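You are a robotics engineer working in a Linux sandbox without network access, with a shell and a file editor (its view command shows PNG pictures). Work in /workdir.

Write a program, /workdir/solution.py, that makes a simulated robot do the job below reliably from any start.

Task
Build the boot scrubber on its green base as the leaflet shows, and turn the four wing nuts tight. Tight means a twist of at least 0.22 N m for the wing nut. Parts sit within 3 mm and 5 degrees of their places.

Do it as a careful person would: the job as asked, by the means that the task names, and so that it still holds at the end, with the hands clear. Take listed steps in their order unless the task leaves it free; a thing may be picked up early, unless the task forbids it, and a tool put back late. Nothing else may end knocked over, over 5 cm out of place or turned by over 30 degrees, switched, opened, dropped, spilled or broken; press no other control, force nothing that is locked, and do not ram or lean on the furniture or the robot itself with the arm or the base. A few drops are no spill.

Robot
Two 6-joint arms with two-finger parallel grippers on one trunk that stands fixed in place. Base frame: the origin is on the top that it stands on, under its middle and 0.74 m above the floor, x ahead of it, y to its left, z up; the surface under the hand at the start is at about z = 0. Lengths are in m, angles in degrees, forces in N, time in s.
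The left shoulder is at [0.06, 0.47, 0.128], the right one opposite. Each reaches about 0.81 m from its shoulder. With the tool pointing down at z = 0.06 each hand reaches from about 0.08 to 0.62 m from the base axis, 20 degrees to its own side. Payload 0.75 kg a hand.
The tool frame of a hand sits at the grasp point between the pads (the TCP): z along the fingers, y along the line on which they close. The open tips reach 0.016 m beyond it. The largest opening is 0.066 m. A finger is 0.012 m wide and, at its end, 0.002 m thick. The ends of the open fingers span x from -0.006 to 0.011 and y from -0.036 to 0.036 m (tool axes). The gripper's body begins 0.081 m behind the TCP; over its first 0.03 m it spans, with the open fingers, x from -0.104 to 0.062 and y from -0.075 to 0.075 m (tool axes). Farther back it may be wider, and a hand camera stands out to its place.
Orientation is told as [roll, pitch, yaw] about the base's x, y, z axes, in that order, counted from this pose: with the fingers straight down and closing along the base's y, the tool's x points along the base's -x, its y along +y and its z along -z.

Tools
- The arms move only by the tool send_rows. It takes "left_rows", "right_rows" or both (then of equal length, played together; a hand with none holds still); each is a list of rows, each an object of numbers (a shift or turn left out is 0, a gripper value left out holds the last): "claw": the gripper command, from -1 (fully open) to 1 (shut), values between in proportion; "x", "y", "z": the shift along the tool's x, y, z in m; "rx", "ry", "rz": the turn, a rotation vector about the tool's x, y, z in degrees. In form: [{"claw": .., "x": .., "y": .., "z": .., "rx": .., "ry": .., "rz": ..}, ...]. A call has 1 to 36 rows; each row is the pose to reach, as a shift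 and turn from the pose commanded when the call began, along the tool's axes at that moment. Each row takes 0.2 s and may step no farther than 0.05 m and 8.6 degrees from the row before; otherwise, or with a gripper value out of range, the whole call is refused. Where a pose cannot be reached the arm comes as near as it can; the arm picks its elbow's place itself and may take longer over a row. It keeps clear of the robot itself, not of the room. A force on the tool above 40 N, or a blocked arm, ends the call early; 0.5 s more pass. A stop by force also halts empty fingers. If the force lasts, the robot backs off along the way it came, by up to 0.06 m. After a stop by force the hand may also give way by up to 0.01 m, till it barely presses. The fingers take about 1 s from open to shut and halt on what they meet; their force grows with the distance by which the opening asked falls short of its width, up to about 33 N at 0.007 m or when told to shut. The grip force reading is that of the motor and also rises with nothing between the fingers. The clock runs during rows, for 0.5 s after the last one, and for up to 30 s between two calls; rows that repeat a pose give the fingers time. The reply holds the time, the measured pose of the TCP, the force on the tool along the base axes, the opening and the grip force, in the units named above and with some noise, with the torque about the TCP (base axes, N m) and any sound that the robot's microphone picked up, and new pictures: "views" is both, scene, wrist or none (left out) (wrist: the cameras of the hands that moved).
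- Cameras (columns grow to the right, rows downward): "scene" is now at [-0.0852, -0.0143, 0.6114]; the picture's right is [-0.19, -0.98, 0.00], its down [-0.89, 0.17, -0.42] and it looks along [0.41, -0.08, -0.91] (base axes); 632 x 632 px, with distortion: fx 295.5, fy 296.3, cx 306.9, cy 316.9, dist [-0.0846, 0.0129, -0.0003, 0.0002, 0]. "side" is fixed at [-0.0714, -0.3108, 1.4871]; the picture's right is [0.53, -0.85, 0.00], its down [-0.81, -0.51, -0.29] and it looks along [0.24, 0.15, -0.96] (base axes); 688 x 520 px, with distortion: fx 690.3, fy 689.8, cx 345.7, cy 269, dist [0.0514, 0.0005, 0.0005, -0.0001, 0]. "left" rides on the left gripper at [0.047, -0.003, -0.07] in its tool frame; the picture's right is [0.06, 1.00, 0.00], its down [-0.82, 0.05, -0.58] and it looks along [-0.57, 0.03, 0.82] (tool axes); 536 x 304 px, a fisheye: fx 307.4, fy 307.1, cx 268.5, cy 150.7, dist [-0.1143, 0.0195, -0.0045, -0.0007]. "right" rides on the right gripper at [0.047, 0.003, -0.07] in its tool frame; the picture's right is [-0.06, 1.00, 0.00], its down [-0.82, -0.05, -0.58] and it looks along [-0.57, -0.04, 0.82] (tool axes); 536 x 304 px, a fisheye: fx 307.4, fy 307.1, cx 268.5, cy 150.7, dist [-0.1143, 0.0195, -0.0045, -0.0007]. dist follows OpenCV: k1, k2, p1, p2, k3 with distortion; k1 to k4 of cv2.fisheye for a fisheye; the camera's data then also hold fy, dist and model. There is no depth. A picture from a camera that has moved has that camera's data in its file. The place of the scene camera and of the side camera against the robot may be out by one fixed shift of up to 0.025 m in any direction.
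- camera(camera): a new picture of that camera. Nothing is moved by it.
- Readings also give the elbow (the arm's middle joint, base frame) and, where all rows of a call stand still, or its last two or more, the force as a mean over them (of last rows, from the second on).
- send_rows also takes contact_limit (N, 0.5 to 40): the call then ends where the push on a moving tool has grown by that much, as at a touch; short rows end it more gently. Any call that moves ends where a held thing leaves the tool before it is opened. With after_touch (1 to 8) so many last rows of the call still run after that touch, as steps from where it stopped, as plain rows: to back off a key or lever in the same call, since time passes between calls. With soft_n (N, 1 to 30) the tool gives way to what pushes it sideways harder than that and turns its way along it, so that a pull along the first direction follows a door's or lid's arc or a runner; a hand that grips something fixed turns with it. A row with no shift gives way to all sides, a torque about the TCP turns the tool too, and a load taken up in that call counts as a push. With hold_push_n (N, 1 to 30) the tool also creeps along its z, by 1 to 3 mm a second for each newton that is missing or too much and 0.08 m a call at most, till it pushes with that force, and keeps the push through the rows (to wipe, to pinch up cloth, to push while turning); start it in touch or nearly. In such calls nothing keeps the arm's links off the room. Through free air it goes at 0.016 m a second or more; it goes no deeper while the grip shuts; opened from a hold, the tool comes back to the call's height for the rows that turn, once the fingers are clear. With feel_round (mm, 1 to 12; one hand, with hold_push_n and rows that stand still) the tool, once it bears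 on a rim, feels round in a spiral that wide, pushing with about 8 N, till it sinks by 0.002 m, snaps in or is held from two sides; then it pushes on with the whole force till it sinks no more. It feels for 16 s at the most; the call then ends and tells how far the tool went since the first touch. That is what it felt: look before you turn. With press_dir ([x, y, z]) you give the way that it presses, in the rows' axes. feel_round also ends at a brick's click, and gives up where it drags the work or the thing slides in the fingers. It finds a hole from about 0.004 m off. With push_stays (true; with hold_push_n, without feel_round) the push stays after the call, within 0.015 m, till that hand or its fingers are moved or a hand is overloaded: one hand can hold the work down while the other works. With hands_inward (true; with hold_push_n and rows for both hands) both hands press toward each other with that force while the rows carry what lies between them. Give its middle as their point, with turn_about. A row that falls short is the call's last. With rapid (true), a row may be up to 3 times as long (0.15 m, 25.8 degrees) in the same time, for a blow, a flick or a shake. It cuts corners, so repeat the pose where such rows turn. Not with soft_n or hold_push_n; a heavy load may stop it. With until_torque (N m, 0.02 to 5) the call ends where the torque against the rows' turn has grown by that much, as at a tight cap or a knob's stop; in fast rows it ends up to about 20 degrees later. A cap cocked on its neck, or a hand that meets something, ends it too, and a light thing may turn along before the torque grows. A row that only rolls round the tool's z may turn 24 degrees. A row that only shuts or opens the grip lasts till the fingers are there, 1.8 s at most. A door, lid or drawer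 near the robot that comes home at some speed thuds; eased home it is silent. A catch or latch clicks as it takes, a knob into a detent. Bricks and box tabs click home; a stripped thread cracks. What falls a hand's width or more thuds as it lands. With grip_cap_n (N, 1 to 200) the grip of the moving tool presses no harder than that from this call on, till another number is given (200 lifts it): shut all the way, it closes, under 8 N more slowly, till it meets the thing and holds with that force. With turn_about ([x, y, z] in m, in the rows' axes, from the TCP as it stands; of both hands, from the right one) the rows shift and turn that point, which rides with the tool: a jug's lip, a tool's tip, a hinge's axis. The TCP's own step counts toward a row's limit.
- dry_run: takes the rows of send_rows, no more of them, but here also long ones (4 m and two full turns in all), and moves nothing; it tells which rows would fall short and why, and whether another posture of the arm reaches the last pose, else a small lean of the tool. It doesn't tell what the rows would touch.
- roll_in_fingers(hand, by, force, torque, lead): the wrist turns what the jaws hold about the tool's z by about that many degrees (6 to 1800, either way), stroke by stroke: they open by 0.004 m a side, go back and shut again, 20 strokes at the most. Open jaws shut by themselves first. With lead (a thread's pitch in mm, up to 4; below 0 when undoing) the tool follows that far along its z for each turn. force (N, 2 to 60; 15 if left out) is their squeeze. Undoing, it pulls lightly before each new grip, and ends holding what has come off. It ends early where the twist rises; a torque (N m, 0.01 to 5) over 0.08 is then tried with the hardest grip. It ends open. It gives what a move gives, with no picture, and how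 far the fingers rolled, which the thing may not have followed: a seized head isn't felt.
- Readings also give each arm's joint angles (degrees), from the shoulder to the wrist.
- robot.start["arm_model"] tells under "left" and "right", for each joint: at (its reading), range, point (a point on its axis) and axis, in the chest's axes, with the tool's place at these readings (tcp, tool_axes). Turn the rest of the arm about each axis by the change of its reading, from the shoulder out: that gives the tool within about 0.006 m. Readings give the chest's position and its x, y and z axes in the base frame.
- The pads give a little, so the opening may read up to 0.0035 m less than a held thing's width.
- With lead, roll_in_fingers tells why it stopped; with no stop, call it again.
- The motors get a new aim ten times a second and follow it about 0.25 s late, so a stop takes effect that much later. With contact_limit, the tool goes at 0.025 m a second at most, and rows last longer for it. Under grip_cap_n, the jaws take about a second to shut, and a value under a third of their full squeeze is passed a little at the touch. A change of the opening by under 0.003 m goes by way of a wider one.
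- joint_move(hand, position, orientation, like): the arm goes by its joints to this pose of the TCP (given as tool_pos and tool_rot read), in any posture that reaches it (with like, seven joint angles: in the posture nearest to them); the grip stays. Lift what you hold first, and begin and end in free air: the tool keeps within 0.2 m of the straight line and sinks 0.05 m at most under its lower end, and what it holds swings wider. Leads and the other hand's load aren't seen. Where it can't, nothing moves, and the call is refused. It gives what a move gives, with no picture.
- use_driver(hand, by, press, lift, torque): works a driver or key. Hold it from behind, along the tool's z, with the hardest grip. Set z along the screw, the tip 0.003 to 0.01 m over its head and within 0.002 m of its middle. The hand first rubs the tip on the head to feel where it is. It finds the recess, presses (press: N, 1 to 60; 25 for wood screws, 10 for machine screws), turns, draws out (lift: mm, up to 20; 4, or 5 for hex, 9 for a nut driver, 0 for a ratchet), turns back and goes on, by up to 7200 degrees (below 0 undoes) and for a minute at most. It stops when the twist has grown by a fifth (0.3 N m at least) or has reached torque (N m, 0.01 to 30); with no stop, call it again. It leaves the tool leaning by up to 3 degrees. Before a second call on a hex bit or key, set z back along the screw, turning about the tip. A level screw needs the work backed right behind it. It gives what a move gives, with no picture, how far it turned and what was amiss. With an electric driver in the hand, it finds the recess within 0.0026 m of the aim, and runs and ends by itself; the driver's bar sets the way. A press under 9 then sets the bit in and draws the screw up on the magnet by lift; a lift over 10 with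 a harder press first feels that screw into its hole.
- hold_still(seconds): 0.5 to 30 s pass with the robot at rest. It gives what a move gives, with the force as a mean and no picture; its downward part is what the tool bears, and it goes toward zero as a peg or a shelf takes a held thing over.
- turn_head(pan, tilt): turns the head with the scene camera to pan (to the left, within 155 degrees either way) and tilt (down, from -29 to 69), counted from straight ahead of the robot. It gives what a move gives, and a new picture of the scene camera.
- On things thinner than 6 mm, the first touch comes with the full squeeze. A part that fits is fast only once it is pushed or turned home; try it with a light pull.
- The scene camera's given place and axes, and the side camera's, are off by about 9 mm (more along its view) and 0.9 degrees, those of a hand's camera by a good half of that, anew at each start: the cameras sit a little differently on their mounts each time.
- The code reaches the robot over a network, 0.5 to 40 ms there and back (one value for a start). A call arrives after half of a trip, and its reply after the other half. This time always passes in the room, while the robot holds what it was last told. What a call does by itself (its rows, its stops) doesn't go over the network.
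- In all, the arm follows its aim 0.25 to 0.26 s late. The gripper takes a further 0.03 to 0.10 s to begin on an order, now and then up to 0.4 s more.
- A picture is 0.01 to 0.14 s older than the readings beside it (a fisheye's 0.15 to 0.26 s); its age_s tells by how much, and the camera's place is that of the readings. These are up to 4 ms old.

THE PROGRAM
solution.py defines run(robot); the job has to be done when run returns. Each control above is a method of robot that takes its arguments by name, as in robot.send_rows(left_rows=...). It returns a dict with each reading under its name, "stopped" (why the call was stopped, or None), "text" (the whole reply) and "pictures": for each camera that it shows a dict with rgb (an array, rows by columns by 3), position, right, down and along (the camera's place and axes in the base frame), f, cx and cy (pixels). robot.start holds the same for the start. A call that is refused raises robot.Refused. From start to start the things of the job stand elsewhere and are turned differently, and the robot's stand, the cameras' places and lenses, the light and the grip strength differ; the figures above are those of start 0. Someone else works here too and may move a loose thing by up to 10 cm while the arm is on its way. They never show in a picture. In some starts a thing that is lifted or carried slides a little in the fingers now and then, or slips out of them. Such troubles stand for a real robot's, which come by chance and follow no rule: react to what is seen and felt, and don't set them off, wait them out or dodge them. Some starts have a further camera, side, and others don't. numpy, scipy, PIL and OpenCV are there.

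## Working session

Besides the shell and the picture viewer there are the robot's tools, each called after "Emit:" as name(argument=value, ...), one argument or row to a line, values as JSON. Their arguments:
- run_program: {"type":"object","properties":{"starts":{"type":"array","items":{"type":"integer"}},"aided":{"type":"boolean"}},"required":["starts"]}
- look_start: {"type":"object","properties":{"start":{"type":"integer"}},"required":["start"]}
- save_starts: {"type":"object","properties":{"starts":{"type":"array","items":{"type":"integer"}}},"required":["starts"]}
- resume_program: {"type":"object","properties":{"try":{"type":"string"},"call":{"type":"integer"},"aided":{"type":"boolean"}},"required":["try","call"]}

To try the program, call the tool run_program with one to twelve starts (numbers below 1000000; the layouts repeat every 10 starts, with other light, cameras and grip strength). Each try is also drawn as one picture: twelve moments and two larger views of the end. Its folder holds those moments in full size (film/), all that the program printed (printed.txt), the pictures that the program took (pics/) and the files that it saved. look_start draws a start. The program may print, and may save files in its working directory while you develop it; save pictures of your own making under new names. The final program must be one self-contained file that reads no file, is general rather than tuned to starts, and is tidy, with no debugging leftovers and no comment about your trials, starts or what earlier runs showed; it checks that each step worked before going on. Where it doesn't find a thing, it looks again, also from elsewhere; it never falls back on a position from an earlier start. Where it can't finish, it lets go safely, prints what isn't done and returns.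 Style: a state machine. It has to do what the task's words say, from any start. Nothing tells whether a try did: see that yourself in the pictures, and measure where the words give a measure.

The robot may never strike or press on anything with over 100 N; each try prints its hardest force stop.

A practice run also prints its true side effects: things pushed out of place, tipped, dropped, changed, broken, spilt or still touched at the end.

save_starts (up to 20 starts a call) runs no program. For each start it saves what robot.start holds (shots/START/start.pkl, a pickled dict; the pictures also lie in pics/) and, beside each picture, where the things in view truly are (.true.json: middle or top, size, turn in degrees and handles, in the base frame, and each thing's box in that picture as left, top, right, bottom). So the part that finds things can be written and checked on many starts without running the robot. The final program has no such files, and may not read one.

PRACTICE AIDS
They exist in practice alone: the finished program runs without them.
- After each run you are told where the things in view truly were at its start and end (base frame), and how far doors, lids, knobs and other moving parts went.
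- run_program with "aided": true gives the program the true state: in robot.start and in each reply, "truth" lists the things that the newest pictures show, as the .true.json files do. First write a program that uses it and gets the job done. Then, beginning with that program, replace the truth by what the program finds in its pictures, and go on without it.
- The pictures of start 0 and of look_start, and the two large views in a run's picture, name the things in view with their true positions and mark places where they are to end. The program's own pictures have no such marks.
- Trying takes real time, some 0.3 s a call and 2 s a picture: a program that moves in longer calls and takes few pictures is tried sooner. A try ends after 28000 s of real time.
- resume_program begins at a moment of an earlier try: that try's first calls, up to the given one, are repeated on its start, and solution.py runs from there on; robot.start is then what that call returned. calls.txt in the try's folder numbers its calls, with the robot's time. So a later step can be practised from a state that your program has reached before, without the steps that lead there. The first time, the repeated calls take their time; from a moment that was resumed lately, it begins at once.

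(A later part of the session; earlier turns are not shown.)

```bash
cd /workdir; cat src/f_search* src/g_arm*
```

```text
# ---------------------------------------------------------------- finding things by their colours

REWARDS = np.zeros((12, 12), np.float32)
REWARDS[:, TABLE] = -1
REWARDS[np.diag_indices(12)] = 1
REWARDS[TABLE] = np.where(np.arange(12) == TABLE, 0, -1)
REWARDS[TABLE, CLUTTER] = REWARDS[CLUTTER] = 0
REWARDS[STEEL, (PAPER, GREEN)] = 0.5
REWARDS[BLADE, (TABLE, PAPER, STEEL)] = (0, 0.7, 1)
REWARDS[PAPER, STEEL] = -1


class Pattern:
    """Points inside a shape, level by level, with the material that a camera should see there."""

    def __init__(self, slices, spacing, period=2 * np.pi):
        """A slice is (material, share of the score, x span, y span, z), in mm."""
        self.groups = []
        for material, share, xs, ys, z in slices:
            axes = [np.linspace(*span, max(2, round(abs(span[1] - span[0]) / spacing) + 1)) for span in (xs, ys)]
            points = np.array(list(itertools.product(*axes))) * MM
            self.groups.append((material, share / len(points), points, z * MM))
        self.anchor = self.groups[0][2].mean(0)
        radius = max(norm(points).max() for _, _, points, _ in self.groups)
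        self.yaw_step, self.period = min(5 * MM / radius, 20 * DEG), period


class Ground:
    """The pictures' labels laid out flat over a patch of the table, at any height."""

    def __init__(self, views, centre=(0.375, 0.0), half=(0.5, 0.9), cell=4 * MM):
        self.views, self.cell, self.labels = views, cell, [view.labels.copy() for view in views]
        self.corner = np.asarray(centre, float)[:2] - half
        self.shape = tuple(np.round(2 * np.broadcast_to(half, 2) / cell).astype(int))
        self.cells = self.corner + cell * np.indices(self.shape).reshape(2, -1).T
        self.pixels = {}
        for view, labels in zip(views, self.labels):
            labels[view.silhouette(view.screens, 4)] = CLUTTER

    def explain(self, bodies, grow=2):
        """Takes known things out of the search."""
        for view, labels in zip(self.views, self.labels):
            labels[view.silhouette(bodies, grow)] = CLUTTER

    def crop_to_table(self):
        """Takes the wall and the floor out of the search."""
        for view, labels in zip(self.views, self.labels):
            _, patches, stats, _ = cv2.connectedComponentsWithStats(
                cv2.erode((labels == TABLE).astype(np.uint8), np.ones((3, 3), np.uint8)))
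            pixels = np.argwhere((stats[:, cv2.CC_STAT_AREA] > 1500)[patches] & (patches > 0))[:, ::-1]
            inside = np.zeros_like(labels)
            if len(pixels):
                cv2.fillConvexPoly(inside, cv2.convexHull(pixels.astype(np.int32)), 1)
            labels[cv2.erode(inside, np.ones((5, 5), np.uint8)) == 0] = CLUTTER

    def layer(self, height):
        height = round(height, 3)
        if height not in self.pixels:
            points = np.c_[self.cells, np.full(len(self.cells), height)]
            index, best, first = np.full(len(points), -1, np.int32), np.full(len(points), 0.4), 0
            for view in self.views:
                pixels, central = view.project(points), unit(points - view.eye) @ view.frame[:3, 2]
                better = view.shows(pixels) & (central > best)
                index[better] = first + np.round(pixels[better]) @ (1, view.rgb.shape[1])
                best[better], first = central[better], first + view.labels.size
            self.pixels[height] = index
        return np.concatenate([labels.ravel() for labels in self.labels] + [[CLUTTER]])[self.pixels[height]]

    def best(self, pattern, level=0.0, allowed=on_table, yaws=None):
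        """The best score and pose of a pattern that rests at the given level.

        The middle of the pattern's first slice has to lie on its own colour, at an allowed place."""
        rewards = [REWARDS[material][self.layer(level + z)] * share for material, share, _, z in pattern.groups]
        anchor = pattern.anchor
        seeds = np.flatnonzero((rewards[0] > 0) & allowed(self.cells))
        seeds = seeds[::len(seeds) // 1500 + 1]
        if yaws is None:
            yaws = np.arange(0, pattern.period, pattern.yaw_step)
        best = (-1.0, None)
        for yaw in yaws if len(seeds) else ():
            spin = turn(Z * yaw)[:2, :2]
            score = 0
            for reward, (_, _, points, _) in zip(rewards, pattern.groups):
                steps = np.round((points - anchor) @ spin.T / self.cell).astype(int) @ (self.shape[1], 1)
                score = score + reward.take(seeds[:, None] + steps, mode="clip").sum(1)
            if score.max() > best[0]:
                middle = self.cells[seeds[score > score.max() - 0.01]]
                middle = middle[norm(middle - self.cells[seeds[score.argmax()]]) < 15 * MM].mean(0)
                best = (score.max(), flat_pose(*(middle - spin @ anchor), level, yaw))
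        return best


def agreement(view, body, scene):
    """How well the picture's colours suit the body where it should show: from -1 to 1."""
    pixels = np.argwhere(view.silhouette([body]) & ~view.silhouette(view.screens, 3))[:, ::-1]
    pixels = pixels[::len(pixels) // 700 + 1]
    pixels = pixels[view.shows(pixels)]
    if len(pixels) < 10:
        return 0.0
    rays = view.rays(pixels)
    depth, material = cast([body], view.eye, rays)
    visible = np.isfinite(depth) & (depth <= cast(scene, view.eye, rays)[0])
    return REWARDS[material, view.labels[pixels[:, 1], pixels[:, 0]]][visible].sum() / (visible.sum() + 1)


def surround(x, y, share, z=0):
    """Slices of bare table on the four sides of a shape."""
    return [(TABLE, share / 4, xs, ys, z) for a in SIGNS
            for xs, ys in (((a * x, a * x), (-y / 2, y / 2)), ((-x / 2, x / 2), (a * y, a * y)))]


def sole_pattern(colour):
    return Pattern([(colour, 0.25, (-42, 42), (-8, 8), 40), (colour, 0.25, (-42, 42), (-8, 8), 22),
                    (WOOD, 0.25, (-81, -54), (-10, 10), 12), (WOOD, 0.25, (54, 81), (-10, 10), 12)], 9, np.pi)


BASE_PATTERN = Pattern([(GREEN, 0.2, (-8, 8), (-8, 8), 6), (GREEN, 0.8, (-90, 90), (-130, 130), 6)], 20, np.pi)
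SIDE_PATTERN = Pattern([(YELLOW, 0.4, (-45, 45), (22, 42), 33), (WOOD, 0.4, (-81, 81), (-13, 13), 38),
                        (WOOD, 0.2, (-81, 81), (-13, 13), 12)], 11)
STRIP_PATTERN = Pattern([(GREEN, 1.0, (-82, 82), (-11, 11), 6)], 8, np.pi)
BAR_PATTERN = Pattern([(STEEL, 0.3, (100, 125), (-10, 10), 3), (STEEL, 0.3, (-125, -100), (-10, 10), 3),
                       (BLADE, 0.2, (-90, 90), (-9, 6), 3), (BLADE, 0.2, (-90, 90), (11.5, 11.5), 31)], 8)
SPACER_PATTERN = Pattern([(BLACK, 0.5, (-4, 4), (-4, 4), 28), (BLACK, 0.5, (-4, 4), (-4, 4), 6),
                          *surround(38, 38, 0.8, 18)], 4, 1 * DEG)
NUT_PATTERN = Pattern([(STEEL, 0.7, (-5, 5), (-5, 5), 8), (BLADE, 0.15, (11, 17), (0, 0), 14),
                       (BLADE, 0.15, (-17, -11), (0, 0), 14), *surround(30, 30, 0.8, 8)], 4, np.pi)
LEAFLET_PATTERN = Pattern([(PAPER, 0.1, (6, 10), (-4, 4), 12)]
                          + [(PAPER, 0.3, (0.6 * z,) * 2, (-205, 205), z) for z in (12, 130, 250)], 20)


# ---------------------------------------------------------------- driving one arm

WIDE_OPEN = 0.066
FRICTION = np.array([0.26, 0, 0, 0.15, 0.1, 0.15]) * DEG
SAG_PER_TORQUE, FRICTION_PER_SAG = 0.155 * DEG, 0.64
JOINT_SIGNS = {"left": np.array([-1, 1, 1, -1, 1, -1]), "right": np.ones(6)}


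class Setback(Exception):
    """A step did not work out; the state machine decides how to go on."""


def between(start, end, fractions):
    step = gap(end, start)
    return [nudged(start, step * fraction) for fraction in fractions]


def eased(count):
    """Fractions of a way that start and end gently."""
    return (1 - np.cos(np.linspace(0, np.pi, int(np.ceil(count * np.pi / 2)) + 2)[1:])) / 2


class Arm:
    """Knows where an arm truly is, and brings it to a pose in spite of its soft joints."""

    def __init__(self, robot, side):
        self.robot, self.side = robot, side
        self.lens = View(robot.start["pictures"][side])
        self.given_mount = inverse(read_pose(robot.start, side)) @ self.lens.given
        self.mount, self.offsets = self.given_mount, np.zeros(6)
        self.finger_sighting, self.base_sightings = None, []
        self.load, self.trim = 0.0, np.zeros((2, 6))
        self.note(robot.start)
        self.lose_aim()

    def note(self, reply):
        self.reply, self.opening = reply, reply[self.side + "_opening"]
        self.reading = joints_for(self.side, read_pose(reply, self.side))

    def lose_aim(self):
        """After a stop the commanded pose is only known roughly."""
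        self.aim, self.aim_known = self.reading + self.lag_band(self.reading).mean(0), False

    @property
    def joints(self):
        return self.reading + self.offsets

    @property
    def tool(self):
        return tool_pose(self.side, self.joints)

    def effort(self, tool, start=None):
        """Roughly the seconds that the way to a pose takes."""
        change = abs(joints_for(self.side, tool) - (self.joints if start is None else start))
        return (change / DEG / (20, 20, 20, 30, 30, 30)).max()

    def bodies(self, joints=None, opening=None):
        return arm_bodies(self.side, self.joints if joints is None else joints,
                          self.opening if opening is None else opening)

    def reaches(self, tool, margin=2 * DEG):
        reading = joints_for(self.side, tool) - self.offsets
        return bool(((reading > LOWEST + margin) & (reading < HIGHEST - margin)).all())

    def look(self):
        view = View(self.robot.camera(camera=self.side)["pictures"][self.side])
        self.reading = joints_for(self.side, view.given @ inverse(self.given_mount))
        view.frame, view.screens = self.tool @ self.mount, finger_bodies(self.tool, self.opening)
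        return view

    def imagine(self, tool):
        """The camera as it would stand with the open hand at a pose; its picture is not to be used."""
        self.lens.frame, self.lens.screens = tool @ self.mount, finger_bodies(tool, WIDE_OPEN)
        return self.lens

    def lag_band(self, joints):
        """By how much the command has to lead a joint that moves down (first row) or up."""
        links = link_poses(self.side, joints)
        outward = links[0][:3, 0]
        elbow, wrist, tool = ((links[i][:3, 3] - SHOULDERS[self.side]) @ outward for i in (2, 4, 6))
        moments = 0.86 * wrist + (0.41 + self.load) * tool + np.array([0.81, -1.27 - self.load]) * elbow
        sag = np.r_[0, -SAG_PER_TORQUE * 9.81 * moments, 0, 0, 0]
        friction = FRICTION + FRICTION_PER_SAG * abs(sag)
        return sag + np.outer(SIGNS, friction) + self.trim

    def send(self, aims, opening=None, **options):
        """Sends commanded joint angles as rows. Returns why the call was stopped, if it was."""
        back = inverse(tool_pose(self.side, self.aim))
        rows = []
        for aim in aims:
            step = (gap(back @ tool_pose(self.side, aim), pose()) / (1, 1, 1, DEG, DEG, DEG)).round(6)
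            rows.append(dict(zip(("x", "y", "z", "rx", "ry", "rz"), map(float, step))))
        if opening is not None:
            rows[0]["claw"] = float(np.clip(1 - 2 * opening / WIDE_OPEN, -1, 1))
        self.note(self.robot.send_rows(**{self.side + "_rows": rows}, **options))
        self.aim = aims[-1]
        if self.reply["stopped"] or any("out of reach" in key for key in self.reply):
            self.lose_aim()
        return self.reply["stopped"]

    def play(self, path, opening=None, free=True, **options):
        """Follows true joint angles. A move through free air also teaches how the joints lag."""
        last, (low, high) = self.reading, self.lag_band(self.reading)
        slack = np.clip((self.aim - last - low) / np.maximum(high - low, 1e-4), 0, 1)
        aims = []
        for joints in np.array(path) - self.offsets:
            slack = np.clip(slack + (joints - last) / (0.12 * DEG), 0, 1)
            low, high = self.lag_band(joints)
            aims.append(joints + low + slack * (high - low))
            last = joints
        if np.isnan(aims).any():
            raise Setback("a pose is out of reach")
        for first in range(0, len(aims), 36):
            stopped = self.send(aims[first:first + 36], opening, **options)
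            if stopped:
                return stopped
        if free:
            short = np.clip(last - self.reading, -0.5 * DEG, 0.5 * DEG)
            self.trim = np.clip(self.trim + 0.6 * np.array([slack < 0.2, slack > 0.8]) * short, -DEG, DEG)
        return None

    def glide(self, tool, speed=0.1, **options):
        """Moves in a straight line."""
        step = gap(tool, self.tool)
        count = max(norm(step[:3]) / (0.2 * speed), norm(step[3:]) / (6.5 * DEG))
        poses = between(self.tool, tool, eased(count)) + [tool]
        return self.play([joints_for(self.side, frame) for frame in poses], **options)

    def swing(self, waypoints, **options):
        """Moves through free air by the joints."""
        if not self.aim_known:
            self.renew_aim()
        path = [self.joints]
        for joints in waypoints:
            start, change = path[-1], joints - path[-1]
            rates = np.array([jacobian(self.side, start + change * f) @ change for f in (0, 0.25, 0.5, 0.75, 1)])
            count = max(norm(rates[:, :3]).max() / 0.042, norm(rates[:, 3:]).max() / (7.2 * DEG))
            path += [start + change * fraction for fraction in eased(count)]
        return self.play(path[1:] + path[-1:], **options)

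    def roll(self, angle, step, **options):
        """Turns the last joint alone."""
        fractions = np.linspace(0, 1, int(np.ceil(abs(angle) / step)) + 1)[1:]
        return self.send([self.aim + np.eye(6)[5] * angle * fraction for fraction in fractions], **options)

    def renew_aim(self):
        frame = tool_pose(self.side, self.aim)
        angles = Rotation.from_matrix(frame[:3, :3] @ DOWN).as_euler("xyz", degrees=True)
        like = np.insert(self.aim * JOINT_SIGNS[self.side] / DEG, 2, 0)
        self.note(self.robot.joint_move(hand=self.side, position=frame[:3, 3].tolist(),
                                        orientation=angles.tolist(), like=like.tolist()))
        self.aim_known = not self.reply["stopped"]

    def settle(self, tool, points, tolerance, tries=4):
        """Corrects the pose till the given points of the tool's frame are near enough to their places."""
        for attempt in range(tries + 1):
            miss = carry(tool, points) - carry(self.tool, points)
            miss = norm(miss * (1, 1, 0.4)).max()
            if miss < tolerance or attempt == tries:
                return miss
            self.glide(tool, 0.01)

    def set_opening(self, opening):
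        self.send([self.aim], opening)
        return self.opening
```

```bash
cd /workdir; cat src/h_kinds* src/i_bench* src/j_cell*
```

```text
# ---------------------------------------------------------------- the kinds of part and their places

PAD = np.array([3.6, 0, 16]) * MM


class Grip:
    """A way to hold a part: the middle of the fingertips goes to `point` (mm, in the part's frame)."""

    def __init__(self, point, width, slack, yaw, tilt, cost, pad):
        rotation = turn(Z * yaw) @ turn(Y * tilt) @ DOWN
        tip = np.array(point) * MM + Z * 5 * MM * abs(np.sin(tilt))
        self.tool = pose(tip - rotation @ (pad, 0, PAD[2]), rotation)
        self.width, self.opening = width * MM, (width + 2 * slack) * MM
        self.tilt, self.cost = abs(tilt), cost + abs(tilt) / (10 * DEG)


def grips(points, width, slack, yaws=(0, 180), tilts=(0, 8, -8, 16, -16, 26, -26, 36, -36, 45, -45), pad=PAD[0]):
    return [Grip(point, width, slack, yaw * DEG, tilt * DEG, 0.5 * rank, pad)
            for rank, point in enumerate(points) for yaw in yaws for tilt in tilts]


class Kind:
    def __init__(self, name, solids, pattern, least_score, mass, holes, turns, holds, seats, level=0):
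        """`turns` are the yaws that leave the part looking the same; seats are (x, y, z, yaw) on the base."""
        self.name, self.solids, self.pattern, self.least_score = name, solids, pattern, least_score
        self.mass, self.level = mass, level * MM
        self.holes = np.outer(holes, X) * MM
        self.peg = (PIN_TOP if seats[0][2] < PIN_TOP else STUD_TOP) * MM
        self.turns = [flat_pose(0, 0, 0, yaw * DEG) for yaw in turns]
        self.grips = sorted(holds, key=lambda grip: grip.cost)
        self.seats = [flat_pose(x * MM, y * MM, z * MM, yaw * DEG) for x, y, z, yaw in seats]


def sole_kind(name, colour, y):
    return Kind(name + " sole brush", sole_brush(colour), sole_pattern(colour), 0.4, 0.07, (-68, 68), (0, 180),
                grips([(0, 0, 7)], 28, 7), [(0, a * y, 6, 0) for a in SIGNS])


ROUND = range(0, 360, 30)
BLACK_SOLE, RED_SOLE = sole_kind("black", BLACK, 69), sole_kind("red", RED, 23)
BAR = Kind("scraper bar", SCRAPER_BAR, BAR_PATTERN, 0.35, 0.2, (-112, 112), (0,),
           grips([(0, 11.5, 14)], 3, 9), [(68 * a, 0, 22, -90 * a) for a in SIGNS])
SPACER = Kind("spacer tube", SPACER_TUBE, SPACER_PATTERN, 0.3, 0.02, (0,), ROUND,
              grips([(0, 0, 16)], 21.8, 8, ROUND), [(x, y, 25, 0) for x, y in STUDS])
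SIDE = Kind("side brush", SIDE_BRUSH, SIDE_PATTERN, 0.45, 0.16, (-68, 68), (0,),
            grips([(64 * a, 0, 18) for a in SIGNS], 34, 7), [(0, 112 * a, 60, 90 + 90 * a) for a in SIGNS])
STRIP = Kind("cover strip", COVER_STRIP, STRIP_PATTERN, 0.55, 0.04, (-68, 68), (0, 180),
             grips([(0, 0, 0.5)], 28, 6), [(0, 112 * a, 100, 0) for a in SIGNS], level=14)
NUT = Kind("wing nut", WING_NUT, NUT_PATTERN, 0.45, 0.02, (0,), ROUND,
           grips([(0, 0, 1.5)], 17.5, 7, pad=1 * MM), [(x, y, 108, 0) for x, y in STUDS])
STEPS = ((RED_SOLE, BLACK_SOLE), (BAR,), (SPACER,), (SIDE,), (STRIP,), (NUT,))
SEARCH_ORDER = (SIDE, RED_SOLE, BLACK_SOLE, STRIP, BAR, SPACER, NUT)


class Part(Body):
    def __init__(self, kind, frame):
        super().__init__(kind.solids, frame)
        self.kind, self.seat = kind, None


# ---------------------------------------------------------------- what is known of the bench

ROOM = [Body([box((-100, 900), (-900, 900), (-23, -3), TABLE, False),
              box((765, 800), (-900, 900), (0, 700), CLUTTER, False)], pose()), Body(POLE, pose())]


class Bench:
    def __init__(self):
        self.base, self.leaflet, self.parts = None, [], []
        self.head_shift, self.head_turn = np.zeros(3), np.eye(3)
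        self.ground = None

    def bodies(self, without=None):
        return [self.base] * (self.base is not None) + self.leaflet + [p for p in self.parts if p is not without]

    def seated(self):
        return [part for part in self.parts if part.seat is not None]

    def loose(self, kind):
        return [part for part in self.parts if part.kind is kind and part.seat is None]

    def free_seats(self, kind):
        taken = [part.seat for part in self.parts if part.kind is kind]
        return [seat for seat in range(len(kind.seats)) if seat not in taken]

    def seat_frame(self, kind, seat):
        return self.base.frame @ kind.seats[seat]

    def find_base(self, view):
        """Finds the base in a picture whose camera is not yet known well. True if it is there."""
        score, frame = Ground([view]).best(BASE_PATTERN, FEET)
        if score < 0.5:
            return False
        base = Body(BASE, flat_pose(*frame[:3, 3], wrap(yaw_of(frame), np.pi)))
        support = fit([(view, base, [base])], [Belief([base], 0.02, np.array([2, 2, 5]) * DEG)], (8, 5, 3, 2))
        if share(support) < 0.4:
            return False
        self.base = Body(BASE, flat_pose(*base.frame[:2, 3], FEET, yaw_of(base.frame)))
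        view.frame = self.base.frame @ inverse(base.frame) @ view.frame
        return True

    def learn_head(self, view):
        self.head_shift, self.head_turn = view.eye - view.given[:3, 3], view.given[:3, :3].T @ view.frame[:3, :3]

    def place_head(self, view):
        view.frame = pose(view.given[:3, 3] + self.head_shift, view.given[:3, :3] @ self.head_turn)
        built = [self.base] + self.seated()
        fit([(view, self.base, built)], [Belief([view], 4 * MM, 0.4 * DEG)], (4, 3, 2))

    def find_leaflet(self, views):
        score, frame = Ground(views).best(LEAFLET_PATTERN, yaws=np.arange(-44, 45, 2) * DEG)
        if score > 0.5:
            self.leaflet = [Body(LEAFLET, frame)]
            fit([(view, *self.leaflet, self.leaflet) for view in views],
                [Belief(self.leaflet, (0.015, 0.015, 1e-4), np.array([0.1, 1, 4]) * DEG)], (8, 5, 3))

    def take_stock(self, views, whole_table=True):
        """Finds the loose parts. Wide pictures replace what was known, near ones add to it."""
        if whole_table:
            self.parts = self.seated()
        ground = Ground(views)
        ground.explain(self.leaflet + ROOM[1:], 4)
        if whole_table:
            ground.crop_to_table()
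        ground.explain(self.bodies())
        for kind in SEARCH_ORDER:
            while len(self.loose(kind)) < len(self.free_seats(kind)):
                score, frame = max((ground.best(kind.pattern, level) for level in {0, kind.level}),
                                   key=lambda match: match[0])
                if score < kind.least_score:
                    break
                self.parts.append(Part(kind, frame))
                ground.explain(self.parts[-1:])
        if whole_table:
            self.ground = ground

    def pinpoint(self, view, part, radius):
        """Measures a loose part in a hand's picture. False if it is not within the radius of its place."""
        kind, centre = part.kind, part.frame[:3, 3]
        ground = Ground([view], centre, radius + 0.17, 2 * MM)
        ground.explain([body for body in self.bodies(part) if getattr(body, "kind", kind) is kind], 0)
        reach = radius + norm(kind.pattern.anchor)
        trials = []
        for level in {0, kind.level}:
            score, frame = ground.best(kind.pattern, level, lambda cells: norm(cells - centre[:2]) < reach)
            if score < kind.least_score or norm(frame[:2, 3] - centre[:2]) > radius:
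                continue
            for yaw in (0, np.pi) if kind is BAR else (0,):
                trial = Part(kind, frame @ flat_pose(0, 0, 0, yaw))
                belief = Belief([trial], np.array([4, 4, 1]) * MM, np.array([0.3, 0.3, 8]) * DEG)
                support = fit([(view, trial, self.bodies(part) + [trial])], [belief], (8, 5, 3, 2))
                trials.append((share(support), trial))
        support, trial = max(trials, key=lambda pair: pair[0], default=(0, None))
        if support >= 0.3:
            part.frame = trial.frame
        return support >= 0.3

    def free_spots(self):
        """Places on the table that are clear of all known things, with the room around each."""
        spots = np.array(list(itertools.product(np.arange(0.08, 0.5, 0.02), np.arange(-0.4, 0.41, 0.025), [0.0])))
        room = np.full(len(spots), np.inf)
        for solid, back, wire in Crowd(self.bodies() + ROOM[1:]).pieces:
            room = np.minimum(room, solid.distance(carry(back, spots + Z * max(wire[:, 2].min(), 0))))
        return spots[room > 0.035], room[room > 0.035]


# ---------------------------------------------------------------- both arms and the head at the bench

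SURVEY_PANS, SURVEY_TILT = (38, 0, -38), 55


def pointing(position, heading, tilt=0.0):
    """A tool pose whose camera looks toward the heading, with the fingers leaning that way by the tilt."""
    return pose(position, turn(Z * heading) @ turn(-Y * tilt) @ DOWN)


def whitener(covariance, shift, tilt):
    """Weights for a measured pose, with the least doubt that its covariance does not show."""
    return np.linalg.inv(np.linalg.cholesky(covariance + np.diag(np.repeat([shift, tilt], 3) ** 2)))


class Cell:
    def __init__(self, robot):
        self.robot, self.bench = robot, Bench()
        self.arms = [Arm(robot, side) for side in SHOULDERS]
        self.held = {}

    def other(self, arm):
        return self.arms[arm is self.arms[0]]

    def moving_bodies(self, arm, joints, opening=None):
        bodies = arm.bodies(joints, opening)[3:]
        if arm in self.held:
            part, in_hand = self.held[arm]
            bodies.append(Body(part.solids, tool_pose(arm.side, joints) @ in_hand))
        return bodies

    def obstacles(self, arm, without=None):
        without = self.held[arm][0] if arm in self.held else without
        return self.bench.bodies(without) + ROOM + arm.bodies()[:1]

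    def route(self, arm, goal, opening=None):
        """Waypoints to the goal's joints that keep clear of everything, or None."""
        fixed, other = Crowd(self.obstacles(arm)), Crowd(self.other(arm).bodies())

        def room(joints):
            bodies = self.moving_bodies(arm, joints, opening)
            return min(fixed.clearance(bodies, 0.012), other.clearance(bodies, 0.03) - 0.018)

        def clear(start, end):
            fractions = np.linspace(0, 1, int(abs(end - start)[:3].max() / (3 * DEG)
                                              + abs(end - start)[3:].max() / (20 * DEG)) + 3)[1:-1]
            return all(room(start + (end - start) * fraction) >= least for fraction in fractions)

        def lifted(joints, height, reach):
            tool = tool_pose(arm.side, joints)
            outward = (tool[:3, 3] - SHOULDERS[arm.side]) * (1, 1, 0)
            spot = SHOULDERS[arm.side] * (1, 1, 0) + unit(outward) * min(norm(outward), reach)
            return joints_for(arm.side, pose(spot + Z * max(height, tool[2, 3]), tool[:3, :3]))

        least = min(0.011, room(arm.joints) - MM, max(room(goal) - MM, 2 * MM))
        detours = [[]] + [[lifted(end, height, reach) for end in (arm.joints, goal)]
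                          for height, reach in ((0.22, 0.5), (0.27, 0.4), (0.27, 0.28))]
        for detour in detours:
            points = [arm.joints, *detour, goal]
            if not np.isnan(points).any() and room(goal) >= least and all(map(clear, points, points[1:])):
                return points[1:]
        return None

    def travel(self, arm, tool, opening=None):
        goal = joints_for(arm.side, tool)
        if not arm.reaches(tool, 0):
            raise Setback("a pose is out of reach")
        route = self.route(arm, goal, opening)
        if route is None and not self.is_parked(self.other(arm)):
            self.park(self.other(arm))
            route = self.route(arm, goal, opening)
        if route is None:
            raise Setback("no clear way for the %s arm" % arm.side)
        if arm.swing(route, opening=opening):
            raise Setback("the %s arm was stopped on its way" % arm.side)

    def rest_pose(self, arm, variant=0):
        outward = np.sign(SHOULDERS[arm.side][1])
        heading, reach = ((95, 0.25), (15, 0.22))[variant]
        spot = SHOULDERS[arm.side] * (1, 1, 0) + turn(Z * outward * heading * DEG) @ X * reach
        return pointing(spot + Z * (0.2, 0.27)[variant], outward * heading * DEG)

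    def is_parked(self, arm, variant=0):
        return norm(arm.tool[:3, 3] - self.rest_pose(arm, variant)[:3, 3]) < 0.04

    def park(self, arm, variant=0):
        if not self.is_parked(arm, variant):
            route = self.route(arm, joints_for(arm.side, self.rest_pose(arm, variant)))
            if route is None or arm.swing(route):
                raise Setback("the %s arm cannot get out of the way" % arm.side)

    def head_view(self, pan, tilt=SURVEY_TILT):
        view = View(self.robot.turn_head(pan=pan, tilt=tilt)["pictures"]["scene"])
        view.screens = [body for arm in self.arms for body in arm.bodies()]
        return view

    def survey(self, variant=0):
        """Looks over the whole table with the head."""
        for arm in self.arms:
            self.park(arm, variant)
        views = [self.head_view(pan) for pan in SURVEY_PANS]
        for view in views:
            self.bench.place_head(view)
        if not self.bench.leaflet:
            self.bench.find_leaflet(views)
        self.bench.take_stock(views)

    def viewpoints(self, arm, target, distances, elevations, headings, sight=27 * DEG):
        """Reachable tool poses whose camera sees the target; headings count from the arm's own."""
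        outward = target - SHOULDERS[arm.side]
        for distance, elevation, heading in itertools.product(distances, elevations, headings):
            tool = pointing((0, 0, 0), np.arctan2(outward[1], outward[0]) + heading * DEG,
                            (90 - elevation) * DEG - sight)
            tool[:3, 3] = target - carry(tool, arm.mount[:3, 3] + distance * (turn(-Y * sight) @ Z))
            if arm.reaches(tool, 7 * DEG):
                yield tool

    def go_and_see(self, arm, body, scene, distances, elevations, keep_off=(), then=None):
        """Takes the hand's camera to where it sees as much of the body's outline as it can."""
        corners = body.corners()
        target = (corners.min(0) + corners.max(0)) / 2
        tools = [tool for sight in (18, 31)
                 for tool in self.viewpoints(arm, target, distances, elevations, range(-120, 121, 24), sight * DEG)]
        promises = []
        for tool in tools + [arm.tool]:
            view = arm.imagine(tool)
            pixels = view.project(corners)
            if view.shows(pixels, 14).all():
                delay = arm.effort(tool) + (0 if then is None else arm.effort(tool, joints_for(arm.side, then)))
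                promises.append((np.sqrt(norm(np.ptp(pixels, axis=0))) * np.exp(-delay / 30), tool))
        fixed, moving = Crowd(self.obstacles(arm)), Crowd(keep_off)
        merits = []
        for promise, tool in sorted(promises, key=lambda pair: -pair[0]):
            bodies = self.moving_bodies(arm, joints_for(arm.side, tool), WIDE_OPEN)
            if min(moving.clearance(bodies, 0.035) - 0.015, fixed.clearance(bodies, 0.02)) > 0.019:
                edges = Edges(arm.imagine(tool), body, scene, 8)
                merits.append((promise * (edges.weight.sum() / edges.whole) ** 2, tool))
                if len(merits) >= 16:
                    break
        for _, tool in sorted(merits, key=lambda pair: -pair[0])[:3]:
            if arm.effort(tool) < 0.01 and arm.opening > WIDE_OPEN - 3 * MM:
                return True
            route = self.route(arm, joints_for(arm.side, tool), WIDE_OPEN)
            if route is not None:
                return not arm.swing(route, opening=WIDE_OPEN)
        return False

    def sight_fingers(self, arm):
        """Finds where the hand's camera sits by looking at its own fingertips. True if they were seen."""
        sightings = []
        for opening in (0.008, 0.036, WIDE_OPEN):
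            arm.send([arm.aim] * 3, opening)
            view = arm.look()
            view.frame, view.screens = arm.given_mount, []
            tips = finger_bodies(pose(), arm.opening, FINGER_TIPS)
            sightings += [(view, tip, tips) for tip in tips]
        shift = np.median([Edges(*sighting).best_shift(36)[0] for sighting in sightings], 0)
        belief = Belief([view for view, _, _ in sightings[::2]], np.array([4, 4, 8]) * MM, 0.45 * DEG)
        belief.apply(np.r_[-shift / view.focal * 0.085, np.zeros(4)])
        if share(fit(sightings, [belief], (20, 12, 7, 4, 3, 2, 2))) < 0.35:
            return False
        arm.mount = view.frame
        arm.finger_sighting = view.frame, whitener(belief.covariance, 0.15 * MM, 0.05 * DEG)
        return True

    def sight_base(self, arm):
        """Measures the hand's camera against the base, for the adjustment."""
        base, view = self.bench.base, arm.look()
        if len(arm.base_sightings) < 2:
            yaws = yaw_of(base.frame) + np.arange(-16, 17, 1) * DEG
            score, frame = Ground([view], base.frame[:3, 3], 0.35).best(BASE_PATTERN, FEET, yaws=yaws)
            if score < 0.3:
                return False
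            view.frame = base.frame @ inverse(frame) @ view.frame
            view.screens = finger_bodies(view.frame @ inverse(arm.mount), arm.opening)
        belief = Belief([view] + view.screens, 0.03, 5 * DEG)
        support = fit([(view, base, self.bench.bodies())], [belief], (14, 10, 6, 4, 3, 2))
        if share(support) < 0.45:
            return False
        arm.base_sightings.append((arm.reading, inverse(base.frame) @ view.frame,
                                   whitener(belief.covariance, 0.3 * MM, 0.05 * DEG)))
        return True

    def adjust(self):
        """Finds the joints' offsets, the cameras' mounts and the base's place that suit all sightings."""
        base = self.bench.base
        guess = np.r_[base.frame[:2, 3], FEET, yaw_of(base.frame)]

        def misfit(values):
            terms = [(values[:4] - guess) / (0.03, 0.03, 0.7 * MM, 3 * DEG)]
            for arm, (offsets, shift) in zip(self.arms, values[4:].reshape(2, 2, 6)):
                mount, weights = arm.finger_sighting
                terms += [offsets / (np.repeat([1.5, 4.5], 3) * DEG), weights @ shift]
                for reading, seen, weights in arm.base_sightings:
                    camera = tool_pose(arm.side, reading + offsets) @ mount @ nudged(pose(), shift)
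                    terms.append(weights @ gap(inverse(flat_pose(*values[:4]) @ seen) @ camera, pose()))
            return np.concatenate(terms)

        start = np.r_[guess, np.concatenate([np.r_[arm.offsets, np.zeros(6)] for arm in self.arms])]
        best = least_squares(misfit, start, x_scale=MM, max_nfev=6)
        best = least_squares(misfit, best.x, x_scale=MM, max_nfev=6, loss="soft_l1", f_scale=2)
        moved = flat_pose(*best.x[:4]) @ inverse(base.frame)
        for body in self.bench.bodies():
            body.frame = moved @ body.frame
        for arm, (offsets, shift) in zip(self.arms, best.x[4:].reshape(2, 2, 6)):
            arm.offsets, arm.mount = offsets, arm.finger_sighting[0] @ nudged(pose(), shift)
        return np.sqrt(np.mean(best.fun ** 2))

    def calibrate(self, arm, wanted=5):
        """Looks at the base from postures that differ as much as they can."""
        target = self.bench.base.frame[:3, 3] + Z * 0.04
        crowd = Crowd(self.obstacles(arm))
        tools = [tool for tool in self.viewpoints(arm, target, (0.29, 0.35), (48, 62, 76), range(-120, 121, 20))
                 if crowd.clearance(self.moving_bodies(arm, joints_for(arm.side, tool)), 0.05) >= 0.05]
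        postures = np.array([joints_for(arm.side, tool) for tool in tools]) * (2, 2, 2, 1, 1, 0.6)
        novelty = -norm(postures - postures.mean(0))
        for attempt in range(min(len(tools), wanted + 4)):
            choice = novelty.argmax()
            distance = norm(postures - postures[choice])
            novelty = np.minimum(novelty, distance) if attempt else distance
            try:
                self.travel(arm, tools[choice])
            except Setback:
                continue
            if self.sight_base(arm) and len(arm.base_sightings) <= 2:
                self.adjust()
            if len(arm.base_sightings) >= wanted:
                break
        self.park(arm)
        return len(arm.base_sightings) >= 3
```

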